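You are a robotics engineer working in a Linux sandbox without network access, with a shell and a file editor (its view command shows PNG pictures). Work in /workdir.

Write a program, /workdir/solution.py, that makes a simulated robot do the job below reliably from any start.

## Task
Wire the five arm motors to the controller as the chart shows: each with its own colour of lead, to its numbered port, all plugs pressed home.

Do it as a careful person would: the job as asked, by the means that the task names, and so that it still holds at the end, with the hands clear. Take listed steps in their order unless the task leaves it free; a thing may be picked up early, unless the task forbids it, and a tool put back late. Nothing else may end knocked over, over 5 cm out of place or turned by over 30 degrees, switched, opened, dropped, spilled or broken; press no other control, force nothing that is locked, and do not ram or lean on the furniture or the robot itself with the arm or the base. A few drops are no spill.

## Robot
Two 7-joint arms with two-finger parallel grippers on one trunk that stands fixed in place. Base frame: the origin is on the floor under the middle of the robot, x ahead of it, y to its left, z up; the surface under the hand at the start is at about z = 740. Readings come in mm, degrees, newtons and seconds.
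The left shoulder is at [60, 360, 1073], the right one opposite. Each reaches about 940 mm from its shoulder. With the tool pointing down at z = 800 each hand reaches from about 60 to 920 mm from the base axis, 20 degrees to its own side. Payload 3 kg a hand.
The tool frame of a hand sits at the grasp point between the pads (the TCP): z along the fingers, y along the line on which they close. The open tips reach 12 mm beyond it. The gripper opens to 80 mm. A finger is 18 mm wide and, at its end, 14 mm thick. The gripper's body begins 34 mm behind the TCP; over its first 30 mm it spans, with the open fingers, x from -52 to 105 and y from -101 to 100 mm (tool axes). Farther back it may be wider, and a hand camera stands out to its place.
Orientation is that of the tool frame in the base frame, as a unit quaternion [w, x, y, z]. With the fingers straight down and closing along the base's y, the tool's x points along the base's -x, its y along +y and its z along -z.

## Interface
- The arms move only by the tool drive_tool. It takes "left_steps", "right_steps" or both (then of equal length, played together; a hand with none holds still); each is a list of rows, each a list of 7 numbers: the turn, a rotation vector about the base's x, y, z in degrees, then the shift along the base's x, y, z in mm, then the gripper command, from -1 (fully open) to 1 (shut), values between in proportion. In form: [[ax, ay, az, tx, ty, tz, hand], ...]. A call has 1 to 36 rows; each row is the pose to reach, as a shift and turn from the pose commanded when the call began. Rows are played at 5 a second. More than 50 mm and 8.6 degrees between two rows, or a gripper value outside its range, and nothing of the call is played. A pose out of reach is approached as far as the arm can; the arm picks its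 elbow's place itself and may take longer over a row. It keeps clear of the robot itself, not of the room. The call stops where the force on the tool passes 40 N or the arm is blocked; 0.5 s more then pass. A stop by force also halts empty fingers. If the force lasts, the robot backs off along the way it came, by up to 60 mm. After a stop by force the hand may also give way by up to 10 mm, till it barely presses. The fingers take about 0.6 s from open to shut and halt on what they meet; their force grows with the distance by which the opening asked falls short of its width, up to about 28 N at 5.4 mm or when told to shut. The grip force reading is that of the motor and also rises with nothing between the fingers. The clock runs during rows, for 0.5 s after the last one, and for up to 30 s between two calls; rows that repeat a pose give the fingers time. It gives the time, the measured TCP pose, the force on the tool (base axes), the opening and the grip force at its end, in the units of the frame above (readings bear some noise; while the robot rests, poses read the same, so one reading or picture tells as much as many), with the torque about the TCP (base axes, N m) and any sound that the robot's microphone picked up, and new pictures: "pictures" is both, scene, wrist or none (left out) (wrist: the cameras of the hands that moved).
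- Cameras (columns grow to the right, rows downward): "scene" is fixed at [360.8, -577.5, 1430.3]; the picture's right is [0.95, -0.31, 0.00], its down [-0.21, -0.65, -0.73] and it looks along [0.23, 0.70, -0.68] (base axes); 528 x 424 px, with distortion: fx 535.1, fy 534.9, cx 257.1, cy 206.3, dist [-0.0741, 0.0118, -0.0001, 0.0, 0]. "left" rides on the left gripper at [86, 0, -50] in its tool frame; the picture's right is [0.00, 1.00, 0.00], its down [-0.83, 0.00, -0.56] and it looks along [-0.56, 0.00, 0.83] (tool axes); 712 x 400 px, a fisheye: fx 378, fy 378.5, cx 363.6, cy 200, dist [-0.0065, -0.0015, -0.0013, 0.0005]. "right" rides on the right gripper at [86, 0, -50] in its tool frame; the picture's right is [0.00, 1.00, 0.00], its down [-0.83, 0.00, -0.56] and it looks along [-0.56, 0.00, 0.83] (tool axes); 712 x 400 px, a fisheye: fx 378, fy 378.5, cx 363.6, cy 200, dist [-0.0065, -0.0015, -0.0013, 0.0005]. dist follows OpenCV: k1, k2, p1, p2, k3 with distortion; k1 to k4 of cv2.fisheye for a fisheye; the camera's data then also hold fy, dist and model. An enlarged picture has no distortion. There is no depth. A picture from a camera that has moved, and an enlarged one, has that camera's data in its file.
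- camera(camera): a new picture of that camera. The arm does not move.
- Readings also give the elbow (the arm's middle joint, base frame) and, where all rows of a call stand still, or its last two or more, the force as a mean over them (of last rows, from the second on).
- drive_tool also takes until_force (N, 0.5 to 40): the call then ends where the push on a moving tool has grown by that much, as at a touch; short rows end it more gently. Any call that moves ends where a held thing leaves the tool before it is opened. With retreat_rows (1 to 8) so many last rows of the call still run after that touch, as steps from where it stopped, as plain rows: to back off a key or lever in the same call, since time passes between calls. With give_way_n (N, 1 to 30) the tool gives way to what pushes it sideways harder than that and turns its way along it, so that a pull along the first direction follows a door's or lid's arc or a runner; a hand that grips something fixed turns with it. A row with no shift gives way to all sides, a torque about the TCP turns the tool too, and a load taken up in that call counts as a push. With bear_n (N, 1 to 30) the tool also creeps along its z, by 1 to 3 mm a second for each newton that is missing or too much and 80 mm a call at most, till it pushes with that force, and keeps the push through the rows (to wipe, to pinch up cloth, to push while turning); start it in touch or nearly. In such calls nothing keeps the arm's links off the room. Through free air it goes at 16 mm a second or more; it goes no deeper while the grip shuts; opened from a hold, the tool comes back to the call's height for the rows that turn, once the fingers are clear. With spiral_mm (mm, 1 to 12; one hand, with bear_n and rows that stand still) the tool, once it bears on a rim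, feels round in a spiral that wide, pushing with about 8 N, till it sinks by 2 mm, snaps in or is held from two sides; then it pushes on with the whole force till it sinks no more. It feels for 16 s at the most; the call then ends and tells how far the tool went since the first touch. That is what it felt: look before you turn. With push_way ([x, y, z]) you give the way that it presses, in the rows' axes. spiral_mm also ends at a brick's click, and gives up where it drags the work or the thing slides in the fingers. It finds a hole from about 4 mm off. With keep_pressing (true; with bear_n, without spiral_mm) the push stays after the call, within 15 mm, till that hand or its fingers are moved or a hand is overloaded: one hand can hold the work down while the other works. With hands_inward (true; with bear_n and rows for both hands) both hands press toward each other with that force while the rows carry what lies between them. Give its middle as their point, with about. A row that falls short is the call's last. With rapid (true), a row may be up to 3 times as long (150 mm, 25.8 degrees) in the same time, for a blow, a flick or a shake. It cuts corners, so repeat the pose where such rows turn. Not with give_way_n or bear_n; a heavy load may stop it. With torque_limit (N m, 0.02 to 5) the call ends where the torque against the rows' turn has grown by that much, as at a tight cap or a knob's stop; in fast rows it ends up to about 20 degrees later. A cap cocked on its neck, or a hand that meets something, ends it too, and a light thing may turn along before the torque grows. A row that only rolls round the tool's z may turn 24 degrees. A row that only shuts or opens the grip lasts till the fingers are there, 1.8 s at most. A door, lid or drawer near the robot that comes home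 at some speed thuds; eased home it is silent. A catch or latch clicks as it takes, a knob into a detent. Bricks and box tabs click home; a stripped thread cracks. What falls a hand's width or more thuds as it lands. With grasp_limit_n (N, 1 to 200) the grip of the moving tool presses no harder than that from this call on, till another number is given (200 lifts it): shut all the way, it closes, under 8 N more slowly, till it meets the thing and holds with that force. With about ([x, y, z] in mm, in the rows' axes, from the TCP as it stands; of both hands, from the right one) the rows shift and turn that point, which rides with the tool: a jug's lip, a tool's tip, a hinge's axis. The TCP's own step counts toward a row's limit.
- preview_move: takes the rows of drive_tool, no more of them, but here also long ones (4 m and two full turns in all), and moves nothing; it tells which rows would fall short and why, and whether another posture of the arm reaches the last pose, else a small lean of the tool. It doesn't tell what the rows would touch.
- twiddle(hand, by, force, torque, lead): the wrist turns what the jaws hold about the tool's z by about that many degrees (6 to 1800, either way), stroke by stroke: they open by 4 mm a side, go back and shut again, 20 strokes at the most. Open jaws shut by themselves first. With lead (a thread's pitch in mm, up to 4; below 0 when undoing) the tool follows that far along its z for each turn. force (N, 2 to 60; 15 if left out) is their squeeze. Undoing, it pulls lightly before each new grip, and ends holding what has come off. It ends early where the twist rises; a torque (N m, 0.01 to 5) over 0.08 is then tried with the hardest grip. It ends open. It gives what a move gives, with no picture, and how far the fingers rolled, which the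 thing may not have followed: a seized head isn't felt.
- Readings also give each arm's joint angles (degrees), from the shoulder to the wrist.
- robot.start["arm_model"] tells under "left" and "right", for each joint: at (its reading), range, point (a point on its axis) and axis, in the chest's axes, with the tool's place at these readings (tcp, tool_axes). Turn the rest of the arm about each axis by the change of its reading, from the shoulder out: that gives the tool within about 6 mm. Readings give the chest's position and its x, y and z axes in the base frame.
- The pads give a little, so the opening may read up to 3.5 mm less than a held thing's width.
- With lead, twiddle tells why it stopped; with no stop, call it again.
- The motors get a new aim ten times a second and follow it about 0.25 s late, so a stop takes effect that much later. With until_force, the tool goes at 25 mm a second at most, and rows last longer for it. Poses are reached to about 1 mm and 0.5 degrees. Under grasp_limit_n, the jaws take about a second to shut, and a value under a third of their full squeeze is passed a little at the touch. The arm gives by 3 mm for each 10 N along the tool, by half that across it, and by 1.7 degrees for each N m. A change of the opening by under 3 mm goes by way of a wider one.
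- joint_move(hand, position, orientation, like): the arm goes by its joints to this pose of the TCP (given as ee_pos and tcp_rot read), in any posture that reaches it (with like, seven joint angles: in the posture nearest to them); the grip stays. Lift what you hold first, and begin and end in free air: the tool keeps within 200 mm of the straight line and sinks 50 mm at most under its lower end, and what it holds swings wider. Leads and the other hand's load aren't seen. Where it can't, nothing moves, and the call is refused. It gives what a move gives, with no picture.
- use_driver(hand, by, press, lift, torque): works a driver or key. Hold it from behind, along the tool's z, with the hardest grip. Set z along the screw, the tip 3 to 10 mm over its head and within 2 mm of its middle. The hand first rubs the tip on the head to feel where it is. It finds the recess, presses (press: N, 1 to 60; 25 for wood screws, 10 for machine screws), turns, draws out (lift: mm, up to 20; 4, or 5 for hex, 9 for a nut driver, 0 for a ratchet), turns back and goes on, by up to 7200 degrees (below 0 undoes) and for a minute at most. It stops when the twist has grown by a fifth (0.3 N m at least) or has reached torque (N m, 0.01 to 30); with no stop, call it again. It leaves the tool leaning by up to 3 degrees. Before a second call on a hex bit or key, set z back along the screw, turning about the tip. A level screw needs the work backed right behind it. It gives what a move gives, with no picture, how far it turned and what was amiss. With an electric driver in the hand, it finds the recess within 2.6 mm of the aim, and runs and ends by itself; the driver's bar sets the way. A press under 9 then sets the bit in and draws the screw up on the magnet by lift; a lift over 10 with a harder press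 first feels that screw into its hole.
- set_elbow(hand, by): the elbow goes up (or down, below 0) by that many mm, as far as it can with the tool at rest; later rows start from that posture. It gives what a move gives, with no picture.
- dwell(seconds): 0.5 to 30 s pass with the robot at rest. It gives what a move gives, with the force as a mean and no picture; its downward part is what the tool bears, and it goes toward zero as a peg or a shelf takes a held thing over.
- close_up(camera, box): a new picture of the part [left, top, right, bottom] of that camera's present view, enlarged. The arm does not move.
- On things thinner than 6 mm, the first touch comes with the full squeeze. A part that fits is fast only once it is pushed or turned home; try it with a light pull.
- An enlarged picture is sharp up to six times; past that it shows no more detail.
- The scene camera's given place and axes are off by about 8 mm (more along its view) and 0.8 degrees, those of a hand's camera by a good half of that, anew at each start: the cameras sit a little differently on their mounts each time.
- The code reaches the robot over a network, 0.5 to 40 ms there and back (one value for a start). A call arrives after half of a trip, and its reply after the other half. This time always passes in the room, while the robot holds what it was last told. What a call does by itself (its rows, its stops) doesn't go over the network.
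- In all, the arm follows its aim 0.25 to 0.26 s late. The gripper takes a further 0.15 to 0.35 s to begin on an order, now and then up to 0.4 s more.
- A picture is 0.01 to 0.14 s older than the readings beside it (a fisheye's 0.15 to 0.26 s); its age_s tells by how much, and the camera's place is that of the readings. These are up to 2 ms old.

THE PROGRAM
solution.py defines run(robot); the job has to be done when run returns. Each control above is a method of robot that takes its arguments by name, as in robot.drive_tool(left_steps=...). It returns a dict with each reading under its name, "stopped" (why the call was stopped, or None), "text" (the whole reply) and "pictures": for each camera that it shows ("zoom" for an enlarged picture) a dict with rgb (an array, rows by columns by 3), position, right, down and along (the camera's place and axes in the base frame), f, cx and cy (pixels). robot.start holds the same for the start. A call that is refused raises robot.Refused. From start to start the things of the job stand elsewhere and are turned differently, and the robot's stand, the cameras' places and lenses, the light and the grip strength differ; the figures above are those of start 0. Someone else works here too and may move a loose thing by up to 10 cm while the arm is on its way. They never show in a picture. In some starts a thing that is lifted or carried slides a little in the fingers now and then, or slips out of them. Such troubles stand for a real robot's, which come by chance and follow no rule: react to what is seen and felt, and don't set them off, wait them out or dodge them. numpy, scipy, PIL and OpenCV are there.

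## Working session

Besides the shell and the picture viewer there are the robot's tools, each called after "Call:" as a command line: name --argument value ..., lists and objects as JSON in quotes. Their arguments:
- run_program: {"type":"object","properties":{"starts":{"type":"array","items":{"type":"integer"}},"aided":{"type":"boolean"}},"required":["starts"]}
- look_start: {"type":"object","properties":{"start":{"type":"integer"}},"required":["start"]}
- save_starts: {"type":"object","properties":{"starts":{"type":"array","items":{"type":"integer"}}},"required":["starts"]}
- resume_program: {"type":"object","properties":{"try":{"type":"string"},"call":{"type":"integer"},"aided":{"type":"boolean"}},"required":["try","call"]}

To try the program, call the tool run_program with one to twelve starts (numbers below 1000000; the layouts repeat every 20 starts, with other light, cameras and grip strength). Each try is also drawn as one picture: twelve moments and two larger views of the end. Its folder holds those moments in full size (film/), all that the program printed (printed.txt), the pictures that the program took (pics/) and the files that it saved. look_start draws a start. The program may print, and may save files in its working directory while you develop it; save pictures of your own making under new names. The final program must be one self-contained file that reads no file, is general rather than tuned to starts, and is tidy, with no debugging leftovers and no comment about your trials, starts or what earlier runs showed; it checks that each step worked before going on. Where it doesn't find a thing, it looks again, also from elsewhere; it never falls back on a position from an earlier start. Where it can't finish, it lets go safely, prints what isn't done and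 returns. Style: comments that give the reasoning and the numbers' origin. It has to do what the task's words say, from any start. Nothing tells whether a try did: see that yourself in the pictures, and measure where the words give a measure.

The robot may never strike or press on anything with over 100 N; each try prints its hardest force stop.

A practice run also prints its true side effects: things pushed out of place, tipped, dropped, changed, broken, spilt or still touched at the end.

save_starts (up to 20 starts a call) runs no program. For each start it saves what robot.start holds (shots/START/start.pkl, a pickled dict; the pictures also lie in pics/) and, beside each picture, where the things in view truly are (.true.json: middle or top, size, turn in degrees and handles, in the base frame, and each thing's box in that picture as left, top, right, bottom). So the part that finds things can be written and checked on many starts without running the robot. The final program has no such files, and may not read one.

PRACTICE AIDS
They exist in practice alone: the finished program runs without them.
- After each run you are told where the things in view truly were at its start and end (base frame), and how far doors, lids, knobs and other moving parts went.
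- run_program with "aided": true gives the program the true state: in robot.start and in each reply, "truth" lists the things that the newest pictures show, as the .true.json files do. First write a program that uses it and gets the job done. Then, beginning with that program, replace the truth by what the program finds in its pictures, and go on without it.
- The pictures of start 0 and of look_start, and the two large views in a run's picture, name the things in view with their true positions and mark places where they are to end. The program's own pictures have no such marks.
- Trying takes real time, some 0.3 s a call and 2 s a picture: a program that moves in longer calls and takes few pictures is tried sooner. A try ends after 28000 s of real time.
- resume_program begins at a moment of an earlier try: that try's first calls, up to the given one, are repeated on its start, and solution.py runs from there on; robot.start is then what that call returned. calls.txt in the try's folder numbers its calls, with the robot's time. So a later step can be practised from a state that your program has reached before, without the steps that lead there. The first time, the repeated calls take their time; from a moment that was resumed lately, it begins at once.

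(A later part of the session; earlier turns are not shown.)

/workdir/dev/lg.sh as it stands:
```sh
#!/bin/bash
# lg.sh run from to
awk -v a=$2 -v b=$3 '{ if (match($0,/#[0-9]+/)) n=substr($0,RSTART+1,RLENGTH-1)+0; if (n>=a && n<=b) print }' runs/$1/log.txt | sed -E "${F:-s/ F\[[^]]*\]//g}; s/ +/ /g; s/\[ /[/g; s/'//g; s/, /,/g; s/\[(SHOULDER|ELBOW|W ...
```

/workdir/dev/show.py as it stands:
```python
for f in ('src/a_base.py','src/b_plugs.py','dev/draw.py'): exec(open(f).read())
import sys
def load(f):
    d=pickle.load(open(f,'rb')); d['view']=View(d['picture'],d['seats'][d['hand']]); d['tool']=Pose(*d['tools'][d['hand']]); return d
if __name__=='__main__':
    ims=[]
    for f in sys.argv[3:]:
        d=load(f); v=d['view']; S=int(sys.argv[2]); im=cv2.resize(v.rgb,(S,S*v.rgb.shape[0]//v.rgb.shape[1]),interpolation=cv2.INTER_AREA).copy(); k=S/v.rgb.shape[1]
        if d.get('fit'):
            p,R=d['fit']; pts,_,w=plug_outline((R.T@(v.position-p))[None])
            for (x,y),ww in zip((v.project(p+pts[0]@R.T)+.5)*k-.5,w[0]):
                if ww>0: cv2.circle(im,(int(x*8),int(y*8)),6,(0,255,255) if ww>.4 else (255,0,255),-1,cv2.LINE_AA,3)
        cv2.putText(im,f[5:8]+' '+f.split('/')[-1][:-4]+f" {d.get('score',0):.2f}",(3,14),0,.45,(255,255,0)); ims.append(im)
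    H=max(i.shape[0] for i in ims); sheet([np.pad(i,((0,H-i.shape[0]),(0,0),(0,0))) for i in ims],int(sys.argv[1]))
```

```bash
cd /workdir && F='s/ q\[[^]]*\]//g' dev/lg.sh 025_start40 113 128 | cut -c1-190; echo; F='s/ q\[[^]]*\]//g' dev/lg.sh 025_start40 174 207 | grep -v "hang #"| cut -c1-190; python3 dev/show.py 4 370 runs/025_start40/11[4-9]_held*.pkl runs/025_start40/12[0-5]_held*.pkl runs/025_start40/17[5-9]_held*.pkl runs/025_start40/18[0-5]_held*.pkl runs/025_start40/199_held*.pkl runs/025_start40/20[0-3]_held*.pkl
```

```text
 #113 t234.7 n1 r [435.0,91.5,1208.8] F[-0.3,0.3,0.4] w16.3 e-325
STEP #113 t234.7 green {left: rear,right: slant}  23:41:14
 held #114 0.76 moved [0.6 -0.2 -1.2] [0. -8.1 -0.1] c [433.4 91.7 1196.2] yaw -17 tilt 20 | true [433.0,91.0,1197.0] yaw -17 tilt 18
 held #115 0.42 moved [-2.5 0.3 1.6] [0.1 2.5 0.1] c [398.3 58.1 1383.9] yaw -74 tilt 18 | true [400.0,59.0,1384.0] yaw -74 tilt 21
 #116 t242.9 n35 l [689.8,164.2,835.4] F[0.7,0.0,0.3] w16.3 e350 r [535.2,98.8,867.2] F[-0.7,-1.2,0.3] w16.3 e-238
 held #117 0.50 moved [-2.8 0.5 2. ] [0.1 0.9 0.2] c [692.9 164.7 818.5] yaw 89 tilt 1 | true [691.0,164.0,820.0] yaw 89 tilt 0
 #118 t244.7 n5 l [688.6,163.3,821.7] F[-2.1,-0.4,1.3] w16.3 e348
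 #119 t245.4 n1 l [688.6,163.4,822.0] F[-5.8,-0.2,0.0] w16.3 e348
 #120 t246.1 n1 l [688.8,163.6,822.0] F[-7.2,0.7,0.5] w16.3 e351
 #121 t246.8 n1 l [688.9,163.5,822.0] F[-8.6,-1.8,0.6] w16.3 e351
 #122 t247.5 n1 l [688.8,163.4,822.0] F[-9.7,-2.7,0.3] w16.3 e348
 #123 t248.2 n1 l [689.0,163.6,822.0] F[-9.7,-2.1,-0.1] w16.3 e351
 #124 t248.9 n1 l [694.0,165.9,823.3] F[0.0,-0.8,-0.1] w16.3 e349
 #125 t251.3 n13 {until_force: 17} l [693.5,165.5,821.2] F[-0.4,-0.4,2.0] w16.3 e353
 NOTE #125 ["stopped in row 9 (left hand): the force on the tool changed by as much as was asked; the commanded pose now lies on the rows line,as far along as the tool got"]
 #126 t260.1 n2 {bear_n: 18,spiral_mm: 5,push_way: [0,0,-1]} l [688.5,164.4,813.5] F[0.9,0.1,1.2] w16.3 e351
 NOTE #126 [the left tool went since the first touch: [-5.5,-1.4,-7.8],heard: snap,stopped in row 2 (left hand): it sank and bears again,or is held from two sides; the commanded pose is now 
 #127 t260.9 n1 l [688.5,164.4,813.5] F[0.1,0.0,0.4] w16.3 e351
 #128 t261.9 n1 l [688.7,165.2,813.2] F[0.6,0.8,0.0] w30.3 e351
STEP #128 t261.9 green {left: None,right: slant}  23:42:14

 #174 t366.6 n1 r [435.2,86.2,1207.2] F[-0.1,-0.3,0.2] w16.4 e-334
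STEP #174 t366.6 white {left: rear,right: slant}  23:45:34
 held #175 0.68 moved [-1.2 -0.5 -0.2] [-0.2 -8. -0. ] c [435.5 89.6 1196. ] yaw -17 tilt 22 | true [435.0,89.0,1196.0] yaw -17 tilt 20
 held #176 0.51 moved [4.7 -0.7 -4.3] [-0.8 -2.2 -0.1] c [404.2 62.7 1385.1] yaw -82 tilt 22 | true [396.0,61.0,1382.0] yaw -81 tilt 20
 #177 t374.9 n36 l [694.8,39.7,829.4] F[-0.3,-0.2,0.1] w16.3 e275 r [539.4,-24.1,862.5] F[0.2,-0.7,-0.1] w16.4 e-285
 held #178 0.37 moved [-1.1 0.5 -0. ] [0.8 12.2 -0.3] c [692.8 39.4 818.7] yaw -90 tilt 12 | true [697.0,39.0,813.0] yaw 89 tilt 1
 #179 t376.7 n5 l [695.7,40.7,822.6] F[-2.6,1.3,6.9] w16.3 e277
 #180 t377.4 n1 l [695.7,40.7,822.6] F[-1.7,0.5,11.1] w16.3 e277
 #181 t378.1 n1 l [695.7,40.8,822.6] F[-2.2,-0.1,11.7] w16.3 e278
 #182 t378.8 n1 l [695.9,40.7,822.5] F[-0.2,1.6,17.3] w16.3 e277
 #183 t379.6 n1 l [695.9,40.6,822.5] F[0.7,-0.1,20.9] w16.3 e277
 #184 t380.3 n1 l [696.1,40.7,822.5] F[-0.4,1.4,23.3] w16.3 e278
 #185 t381.0 n1 l [696.0,40.5,822.5] F[-0.1,0.1,25.9] w16.3 e278
 #186 t382.7 n14 {until_force: 17} l [697.6,40.3,822.6] F[0.7,0.7,3.6] w16.3 e278
 NOTE #186 [stopped in row 6 (left hand): the force on the tool passed its limit at 42 N (the readings are from after the stop); the commanded pose is now the measured one]
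 #187 t383.4 n1 l [697.1,40.5,822.5] F[3.2,-0.4,6.2] w16.3 e276
REGROUP #187 t383.4 white setbacks 1 afresh False {left: rear,right: slant} 
 #188 t386.1 n11 l [584.4,41.7,970.1] F[0.0,0.6,-0.3] w16.3 e306 r [428.6,-24.9,1012.9] F[-0.9,-0.9,-0.9] w16.4 e-330
 #189 t387.2 n1 r [428.9,-24.9,1013.3] F[0.0,-0.7,-0.2] w34.2 e-330
 #190 t390.9 n16 r [630.5,-259.3,1078.8] F[-0.3,0.5,-0.1] w34.2 e-344
STEP #190 t390.9 white {left: rear,right: None}  23:46:45
 #191 t397.1 n28 l [454.4,57.8,1397.3] F[0.0,-0.4,0.7] w16.3 e345 r [409.0,-36.7,1248.0] F[-1.2,0.2,0.0] w54.3 e-384
 #193 t404.8 n20 l [440.0,40.0,1395.6] F[0.6,0.8,0.0] w16.3 e322 r [417.6,18.8,1221.3] F[-0.3,0.6,-0.9] w54.3 e-367
 #195 t408.2 n6 r [422.2,31.0,1223.0] F[-0.1,0.3,0.5] w54.3 e-360
 #197 t412.2 n8 r [437.2,73.9,1204.8] F[0.0,-0.4,-0.5] w54.3 e-340
 #198 t413.6 n1 r [437.3,73.8,1204.8] F[0.0,-0.1,0.0] w16.4 e-340
STEP #198 t413.6 white {left: rear,right: slant}  23:47:35
 held #199 0.69 moved [-1.2 -0.1 1.2] [0.1 -7.8 -0.2] c [441.3 78.7 1194.4] yaw -10 tilt 36 | true [441.0,78.0,1195.0] yaw -11 tilt 32
 held #200 0.59 moved [-6.2 0.8 5.5] [0.6 1.7 0.1] c [435.6 34. 1381. ] yaw -37 tilt 20 | true [436.0,34.0,1381.0] yaw -36 tilt 20
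 #201 t420.6 n30 l [687.5,40.6,834.1] F[-0.7,-1.2,-0.6] w16.3 e241 r [532.8,-24.9,867.8] F[0.4,0.1,0.7] w16.4 e-286
 held #202 0.55 moved [-0.9 0.7 1.4] [0. 1.5 0.2] c [690.6 41.3 816.5] yaw 89 tilt 1 | true [690.0,41.0,818.0] yaw 89 tilt 0
 #203 t422.4 n5 l [686.9,39.1,824.7] F[0.2,0.9,0.3] w16.3 e244
 #204 t424.9 n13 {until_force: 17} l [687.4,39.7,816.6] F[-1.7,0.7,-7.6] w16.3 e242
 NOTE #204 ["stopped in row 10 (left hand): the force on the tool changed by as much as was asked; the commanded pose now lies on the rows line,as far along as the tool got"]
 #205 t427.4 n2 {bear_n: 18,spiral_mm: 5,push_way: [0,0,-1]} l [687.0,39.8,814.4] F[0.4,0.6,-1.8] w16.3 e241
 NOTE #205 [the left tool went since the first touch: [-0.2,0.3,-1.7],heard: snap,stopped in row 2 (left hand): it sank and bears again,or is held from two sides; the commanded pose is now t
 #206 t428.1 n1 l [687.0,39.8,814.4] F[-0.8,0.1,1.8] w16.3 e241
 #207 t429.2 n1 l [687.0,39.9,813.4] F[-0.3,0.7,0.6] w29.9 e241
STEP #207 t429.2 white {left: None,right: slant}  23:48:30Traceback (most recent call last):
  File "/workdir/dev/show.py", line 8, in <module>
    d=load(f); v=d['view']; S=int(sys.argv[2]); im=cv2.resize(v.rgb,(S,S*v.rgb.shape[0]//v.rgb.shape[1]),interpolation=cv2.INTER_AREA).copy(); k=S/v.rgb.shape[1]
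  File "/workdir/dev/show.py", line 4, in load
    d=pickle.load(open(f,'rb')); d['view']=View(d['picture'],d['seats'][d['hand']]); d['tool']=Pose(*d['tools'][d['hand']]); return d
                  ~~~~^^^^^^^^
FileNotFoundError: [Errno 2] No such file or directory: 'runs/025_start40/12[0-5]_held*.pkl'
```

View /workdir/m.png

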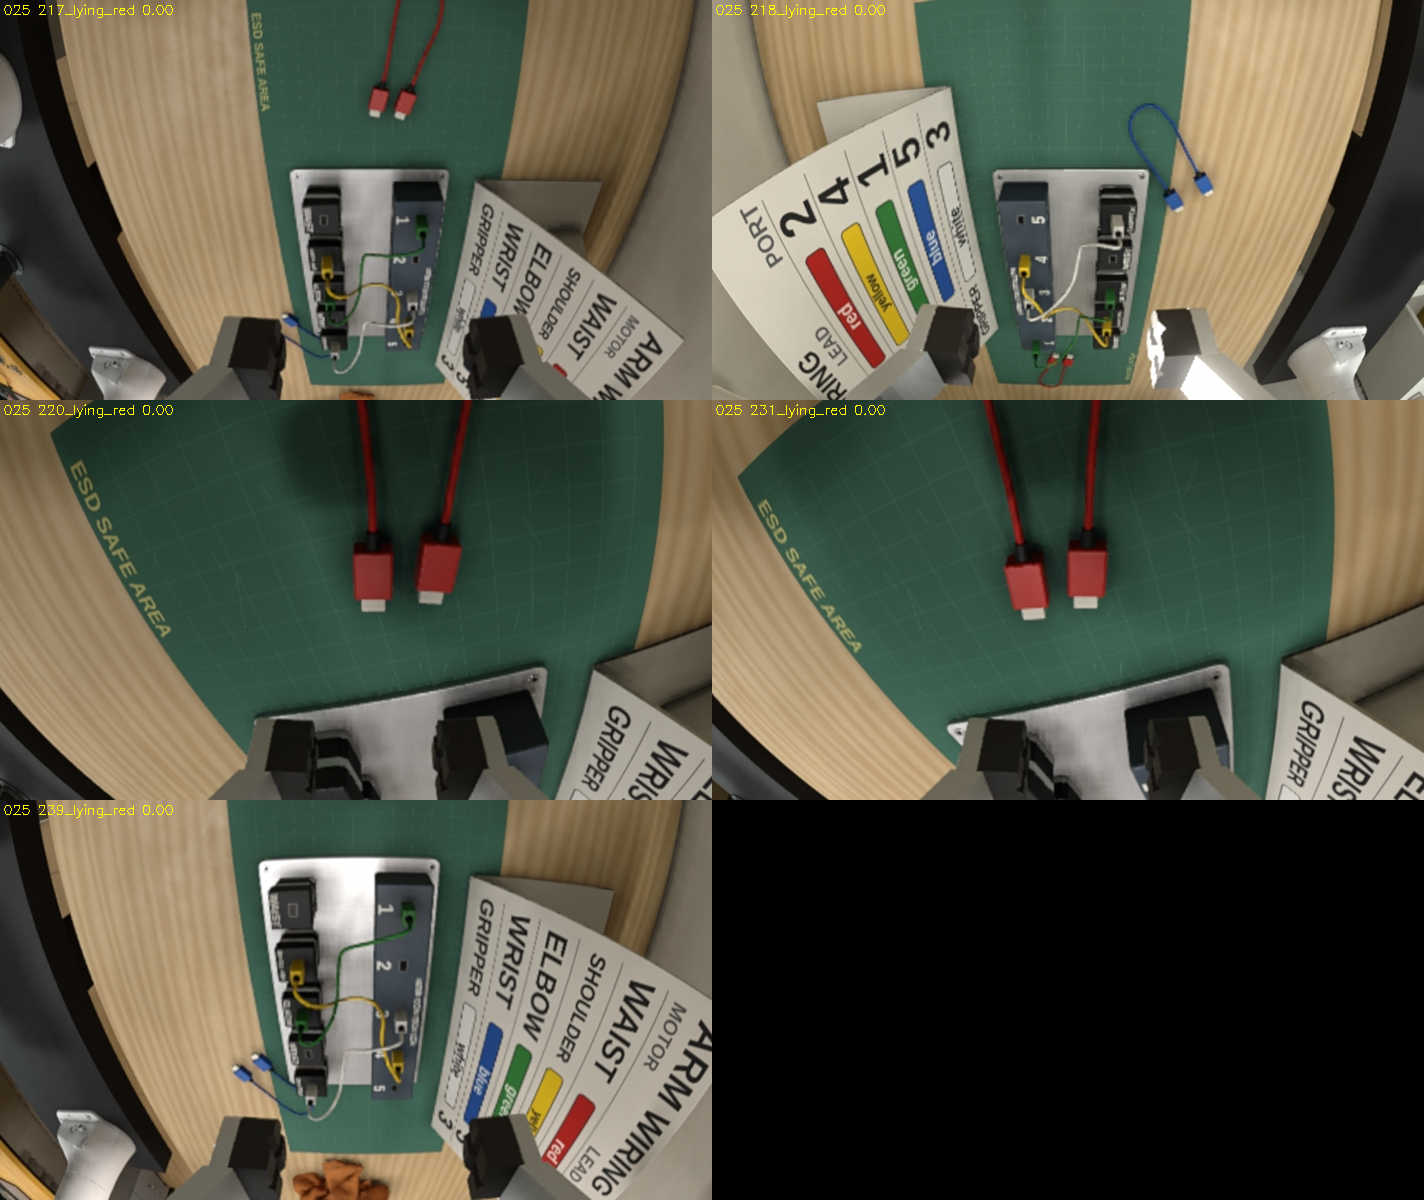

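```bash
cd /workdir && F='s/ F\[[^]]*\]//g' W=175 dev/lg.sh 025_start46 150 225 | grep -v "NOTE" ; python3 dev/show.py 5 300 $(ls runs/025_start46/1[89]?_hang*.pkl runs/025_start46/2[01]?_hang*.pkl)
```

```text
 #150 t278.7 n33 l [451.1,-61.8,1250.1] w15.8 q[-2 -8 41 104 22 71 -55] e305 r [451.3,-130.9,1047.8] w54.5 q[18 -13 -8 150 82 68 -134] e-370
 hang #151 0.76 guess [451.3 -0. 998. ] c [471.8 5.7 1002.5] yaw -25 tilt 10 | true [470.0,3.0,1002.0] yaw -25 tilt 9
 #152 t286.0 n15 l [458.1,-70.3,1245.2] w15.8 q[-3 -10 45 106 17 63 -29] e300 r [451.8,-70.9,981.9] w54.5 q[20 12 -8 146 104 92 -166] e-322
 hang #153 0.77 guess [450.2 -0.8 997.9] c [452. -8.3 996.9] yaw -2 tilt 10 | true [451.0,-9.0,996.0] yaw -2 tilt 10
 #154 t288.9 n2 r [452.3,-65.0,987.6] w54.5 q[22 7 -7 147 105 84 -165] e-328
 hang #155 0.76 guess [452. -8.3 996.9] c [449.9 -9.6 997.1] yaw -3 tilt 9 | true [449.0,-10.0,996.0] yaw -1 tilt 9
 #156 t293.4 n8 r [451.8,-15.2,987.8] w54.5 q[25 8 -3 145 113 80 -165] e-310
 #157 t294.7 n1 r [451.8,-15.3,987.8] w16.1 q[25 8 -3 145 113 80 -165] e-310
STEP #157 t294.7 white {left: any,right: side}  23:43:01
 #158 t298.6 n17 l [450.9,108.9,1119.7] w15.8 q[4 -24 18 140 48 59 -93] e338 r [451.2,-49.6,1100.6] w16.1 q[18 -10 20 125 4 64 -54] e-328
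 #159 t299.5 n1 l [450.9,108.8,1119.7] w39.9 q[4 -24 17 140 48 60 -94] e340
STEP #159 t299.5 white {left: None,right: any}  23:43:14
 #160 t303.4 n17 l [451.8,131.9,1049.3] w54.1 q[7 -13 2 150 83 69 -133] e357 r [450.6,-61.2,1247.6] w16.1 q[18 -8 21 100 -5 94 -52] e-320
 hang #161 0.76 guess [451.3 0. 998. ] c [500.2 -12. 1002.8] yaw -16 tilt 23 | true [438.0,-63.0,1006.0] yaw -20 tilt 10
 hang #162 0.77 guess [451.3 0. 998. ] c [498.5 -21.6 1006. ] yaw -37 tilt 25 | true [451.0,-20.0,997.0] yaw -18 tilt 12
 #163 t315.9 n16 l [451.7,68.2,1008.9] w54.1 q[12 -4 7 147 95 66 -160] e339 r [428.3,-61.3,1238.8] w16.1 q[21 -15 19 110 -5 86 -82] e-338
 hang #164 0.68 guess [448.8 -2.2 997.3] c [403.4 10.8 990.8] yaw 15 tilt 22 | true [403.0,11.0,991.0] yaw 14 tilt 22
 #165 t321.4 n14 l [450.6,67.0,1011.9] w54.1 q[12 -5 7 147 93 64 -150] e338 r [450.2,-79.1,1245.3] w16.1 q[18 -12 19 105 -5 90 -67] e-331
 hang #166 0.74 guess [449.9 -2.6 997.4] c [432.9 -4.5 996.4] yaw -2 tilt 18 | true [435.0,-3.0,996.0] yaw -2 tilt 20
 #167 t324.4 n2 l [433.6,51.6,1005.0] w54.1 q[14 -5 9 149 98 64 -148] e336
 hang #168 0.74 guess [432.9 -4.5 996.4] c [439.8 -5.9 996.4] yaw -3 tilt 19 | true [440.0,-5.0,996.0] yaw -3 tilt 20
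 #169 t327.4 n2 l [441.2,50.1,1005.1] w54.1 q[14 -4 8 148 97 64 -150] e335
 hang #170 0.79 guess [439.8 -5.9 996.4] c [440.3 -6.4 996.3] yaw -4 tilt 19 | true [440.0,-6.0,996.0] yaw -3 tilt 20
 #171 t331.6 n8 l [441.1,1.5,988.6] w54.1 q[17 2 12 143 102 60 -152] e321
 #172 t332.9 n1 l [441.2,1.4,988.6] w16.3 q[17 2 12 143 102 60 -152] e320
STEP #172 t332.9 white {left: side,right: any}  23:44:35
 #173 t335.3 n9 l [452.3,0.5,1039.6] w16.3 q[19 -7 15 140 83 45 -119] e328 r [452.2,-110.2,1181.3] w16.1 q[18 -23 7 129 23 67 -73] e-362
 #174 t336.4 n1 r [452.2,-110.2,1181.3] w40.4 q[18 -23 7 129 23 67 -73] e-362
 held #175 0.84 moved [-0.3 0.1 -0.2] [-0.1 0.9 -0.8] c [452.5 -9.3 1045. ] yaw 1 tilt 35 | true [452.0,-8.0,1045.0] yaw 1 tilt 35
 #176 t339.1 n9 r [453.5,-27.5,1070.2] w40.4 q[26 -12 8 138 48 44 -89] e-344
 #177 t341.0 n7 {until_force: 7} r [451.5,-17.9,1057.5] w40.4 q[27 -10 8 138 49 42 -90] e-340
 #178 t342.1 n1 r [451.9,-17.9,1057.5] w16.0 q[27 -10 8 138 49 41 -90] e-340
 #179 t343.2 n1 l [451.5,0.6,1039.5] w44.2 q[19 -7 15 140 83 45 -119] e328
 #180 t344.9 n6 l [451.3,48.9,1073.8] w44.2 q[16 -15 11 143 76 52 -114] e345 r [453.9,-65.1,1121.5] w16.0 q[24 -19 4 137 43 52 -87] e-366
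STEP #180 t344.9 white {left: None,right: rear}  23:45:00
 #181 t349.0 n18 l [408.5,36.0,1248.8] w54.1 q[18 -38 14 145 88 47 -97] e379 r [438.9,-55.3,1398.7] w16.0 q[21 -14 9 89 19 94 -57] e-348
 hang #182 0.78 guess [440. -90. 1198.] c [464.3 -78.4 1201.7] yaw -72 tilt 14 | true [465.0,-81.0,1202.0] yaw -76 tilt 15
 #183 t358.0 n24 l [426.0,-29.3,1242.0] w54.1 q[16 -27 23 135 78 40 -78] e351 r [417.8,-112.4,1395.1] w16.0 q[24 1 4 66 12 130 -144] e-318
 hang #184 0.74 guess [440.2 -88. 1197.8] c [465.7 -81. 1202.6] yaw -72 tilt 12 | true [465.0,-81.0,1202.0] yaw -76 tilt 15
REGROUP #184 t358.0 white setbacks 1 afresh False {left: None,right: rear} 
 #185 t361.3 n1 l [426.0,-29.3,1242.0] w34.1 q[16 -27 23 135 78 40 -78] e351
 #186 t365.4 n18 l [630.9,239.5,1078.6] w34.1 q[0 6 12 110 -2 64 -77] e341
STEP #186 t365.4 white {left: None,right: rear}  23:45:41
 #187 t370.3 n22 l [409.7,37.7,1248.1] w54.2 q[16 -38 14 145 88 49 -97] e376 r [426.9,-57.1,1398.5] w16.0 q[22 -9 6 82 22 104 -81] e-341
 hang #188 0.75 guess [440. -90. 1198.] c [459.6 -72.8 1199. ] yaw -82 tilt 15 | true [460.0,-74.0,1199.0] yaw -52 tilt 15
 #189 t379.5 n25 l [422.9,-29.9,1240.6] w54.2 q[15 -28 24 136 81 40 -93] e348 r [424.3,-121.1,1397.5] w16.0 q[24 6 9 58 1 136 -174] e-299
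 hang #190 0.74 guess [439. -88.1 1197.7] c [440.5 -85.8 1198.2] yaw 44 tilt 14 | true [440.0,-85.0,1198.0] yaw 40 tilt 15
 #191 t385.1 n15 l [427.4,-29.5,1241.9] w54.2 q[14 -27 24 135 77 42 -80] e344 r [409.1,-112.6,1396.9] w16.0 q[22 0 7 66 12 130 -146] e-321
 hang #192 0.70 guess [440.1 -88.1 1197.8] c [440. -84.5 1198.2] yaw 36 tilt 13 | true [440.0,-85.0,1198.0] yaw 40 tilt 15
 #193 t390.4 n14 l [425.9,-31.3,1241.9] w54.2 q[14 -27 24 135 78 41 -82] e344 r [400.9,-104.2,1396.2] w16.0 q[21 -5 6 74 18 123 -126] e-334
 hang #194 0.71 guess [439.9 -88.1 1197.8] c [437.6 -87.5 1197.1] yaw -6 tilt 13 | true [438.0,-87.0,1197.0] yaw -6 tilt 14
 #195 t396.1 n15 l [427.2,-31.6,1244.2] w54.2 q[13 -27 25 134 75 41 -77] e343 r [413.7,-118.0,1397.4] w16.0 q[22 1 7 65 11 132 -149] e-315
 hang #196 0.70 guess [440.2 -88.3 1197.8] c [438. -88. 1197.] yaw -6 tilt 12 | true [438.0,-87.0,1197.0] yaw -6 tilt 14
 #197 t401.5 n15 l [428.0,-32.4,1243.1] w54.2 q[13 -27 25 134 74 42 -76] e342 r [429.4,-124.9,1398.5] w16.0 q[24 7 9 56 1 137 -175] e-299
 hang #198 0.71 guess [440.3 -88.3 1197.8] c [438.1 -88.3 1197.2] yaw -6 tilt 13 | true [438.0,-87.0,1197.0] yaw -6 tilt 14
 #199 t406.9 n15 l [427.7,-30.7,1243.1] w54.2 q[13 -27 25 134 75 42 -76] e344 r [446.5,-125.2,1397.8] w16.0 q[25 10 12 53 -10 136 -200] e-290
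 hang #200 0.73 guess [440.2 -88.2 1197.8] c [442.1 -88.2 1198.3] yaw 66 tilt 13 | true [442.0,-88.0,1199.0] yaw 63 tilt 14
 #201 t413.0 n18 l [426.8,-31.8,1243.0] w54.2 q[14 -27 25 134 76 41 -78] e347 r [416.0,-116.1,1397.1] w16.0 q[21 2 8 64 12 132 -148] e-322
 hang #202 0.73 guess [440.2 -88.2 1197.8] c [442. -87.8 1198.2] yaw 67 tilt 13 | true [442.0,-88.0,1199.0] yaw 63 tilt 14
 #203 t419.3 n19 l [426.1,-30.7,1242.1] w54.2 q[14 -27 24 135 77 41 -78] e345 r [401.6,-87.5,1396.3] w16.0 q[19 -11 8 83 22 112 -100] e-345
 hang #204 0.73 guess [440.2 -88.2 1197.8] c [441.9 -87.7 1198.3] yaw 67 tilt 13 | true [442.0,-88.0,1199.0] yaw 63 tilt 14
 #205 t425.6 n19 l [426.4,-31.0,1242.5] w54.2 q[14 -27 24 134 76 42 -77] e345 r [414.3,-56.2,1395.6] w16.0 q[17 -19 13 94 20 92 -52] e-353
REGROUP #205 t425.6 white setbacks 2 afresh False {left: None,right: rear} 
 #206 t426.9 n1 l [426.4,-31.0,1242.5] w34.0 q[14 -27 24 134 76 42 -77] e345
 #207 t431.0 n18 l [630.9,241.0,1079.2] w34.0 q[-3 6 15 110 -2 64 -77] e344
STEP #207 t431.0 white {left: None,right: rear}  23:48:03
 #208 t435.9 n22 l [408.8,37.7,1246.9] w54.2 q[14 -38 16 146 89 49 -98] e372 r [454.6,-58.3,1398.4] w16.0 q[14 -16 15 92 16 87 -35] e-340
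 hang #209 0.76 guess [440. -90. 1198.] c [462.4 -89.8 1196.6] yaw 82 tilt 15 | true [462.0,-90.0,1197.0] yaw 80 tilt 16
 #210 t445.6 n28 l [426.8,-30.3,1240.5] w54.2 q[13 -28 25 135 81 42 -82] e345 r [415.0,-108.2,1399.9] w16.0 q[21 2 8 64 13 131 -143] e-316
 hang #211 0.76 guess [440. -87.9 1197.7] c [443.9 -85.8 1198.8] yaw 16 tilt 12 | true [444.0,-86.0,1199.0] yaw 13 tilt 15
 #212 t448.4 n2 l [434.3,-41.3,1236.4] w54.2 q[12 -25 27 133 76 41 -79] e337
 hang #213 0.74 guess [443.9 -85.8 1198.8] c [444.3 -87.5 1198.3] yaw 14 tilt 13 | true [444.0,-86.0,1199.0] yaw 13 tilt 15
 #214 t452.3 n8 l [445.0,-85.2,1210.4] w54.2 q[13 -16 31 128 78 36 -82] e322
 #215 t453.8 n1 l [445.0,-85.3,1210.3] w16.6 q[13 -16 31 128 78 36 -82] e322
STEP #215 t453.8 white {left: slant,right: rear}  23:49:02
 held #216 0.72 moved [-0.3 0.3 -0.3] [0.3 -5.6 -0.3] c [444.6 -86.6 1198.4] yaw 14 tilt 18 | true [444.0,-86.0,1199.0] yaw 14 tilt 15
 held #217 0.75 moved [-0.9 0.2 1.2] [0.1 0.8 0.1] c [408.7 -108.4 1384.8] yaw 89 tilt 19 | true [410.0,-108.0,1385.0] yaw 89 tilt 20
 #218 t462.0 n36 l [535.0,4.5,870.1] w16.6 q[11 24 24 126 127 25 -157] e290 r [689.8,-59.9,834.5] w16.0 q[20 43 6 92 -7 45 29] e-258
 #219 t462.7 n1 l [535.1,4.4,870.3] w16.6 q[11 24 24 126 127 25 -157] e290 r [689.7,-60.1,834.6] w16.0 q[20 43 7 92 -7 45 29] e-258
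 held #220 0.73 moved [-0.8 -0.4 0.5] [-0.1 -0. -0.3] c [691.5 -60.2 817.8] yaw -89 tilt 0 | true [690.0,-60.0,819.0] yaw -89 tilt 1
 #221 t464.4 n5 r [688.2,-60.0,825.2] w16.0 q[20 44 6 92 -7 44 30] e-254
 #222 t465.1 n1 r [688.1,-60.0,825.2] w16.0 q[20 44 6 92 -7 44 30] e-254
 #223 t465.8 n1 r [688.4,-60.1,824.3] w16.0 q[21 44 6 92 -7 44 30] e-253
 #224 t468.9 n13 {until_force: 17} r [689.5,-59.7,813.8] w16.0 q[20 45 6 91 -7 44 30] e-256
 #225 t469.6 n1 r [689.5,-59.7,813.8] w16.0 q[20 45 6 91 -7 44 30] e-256
```

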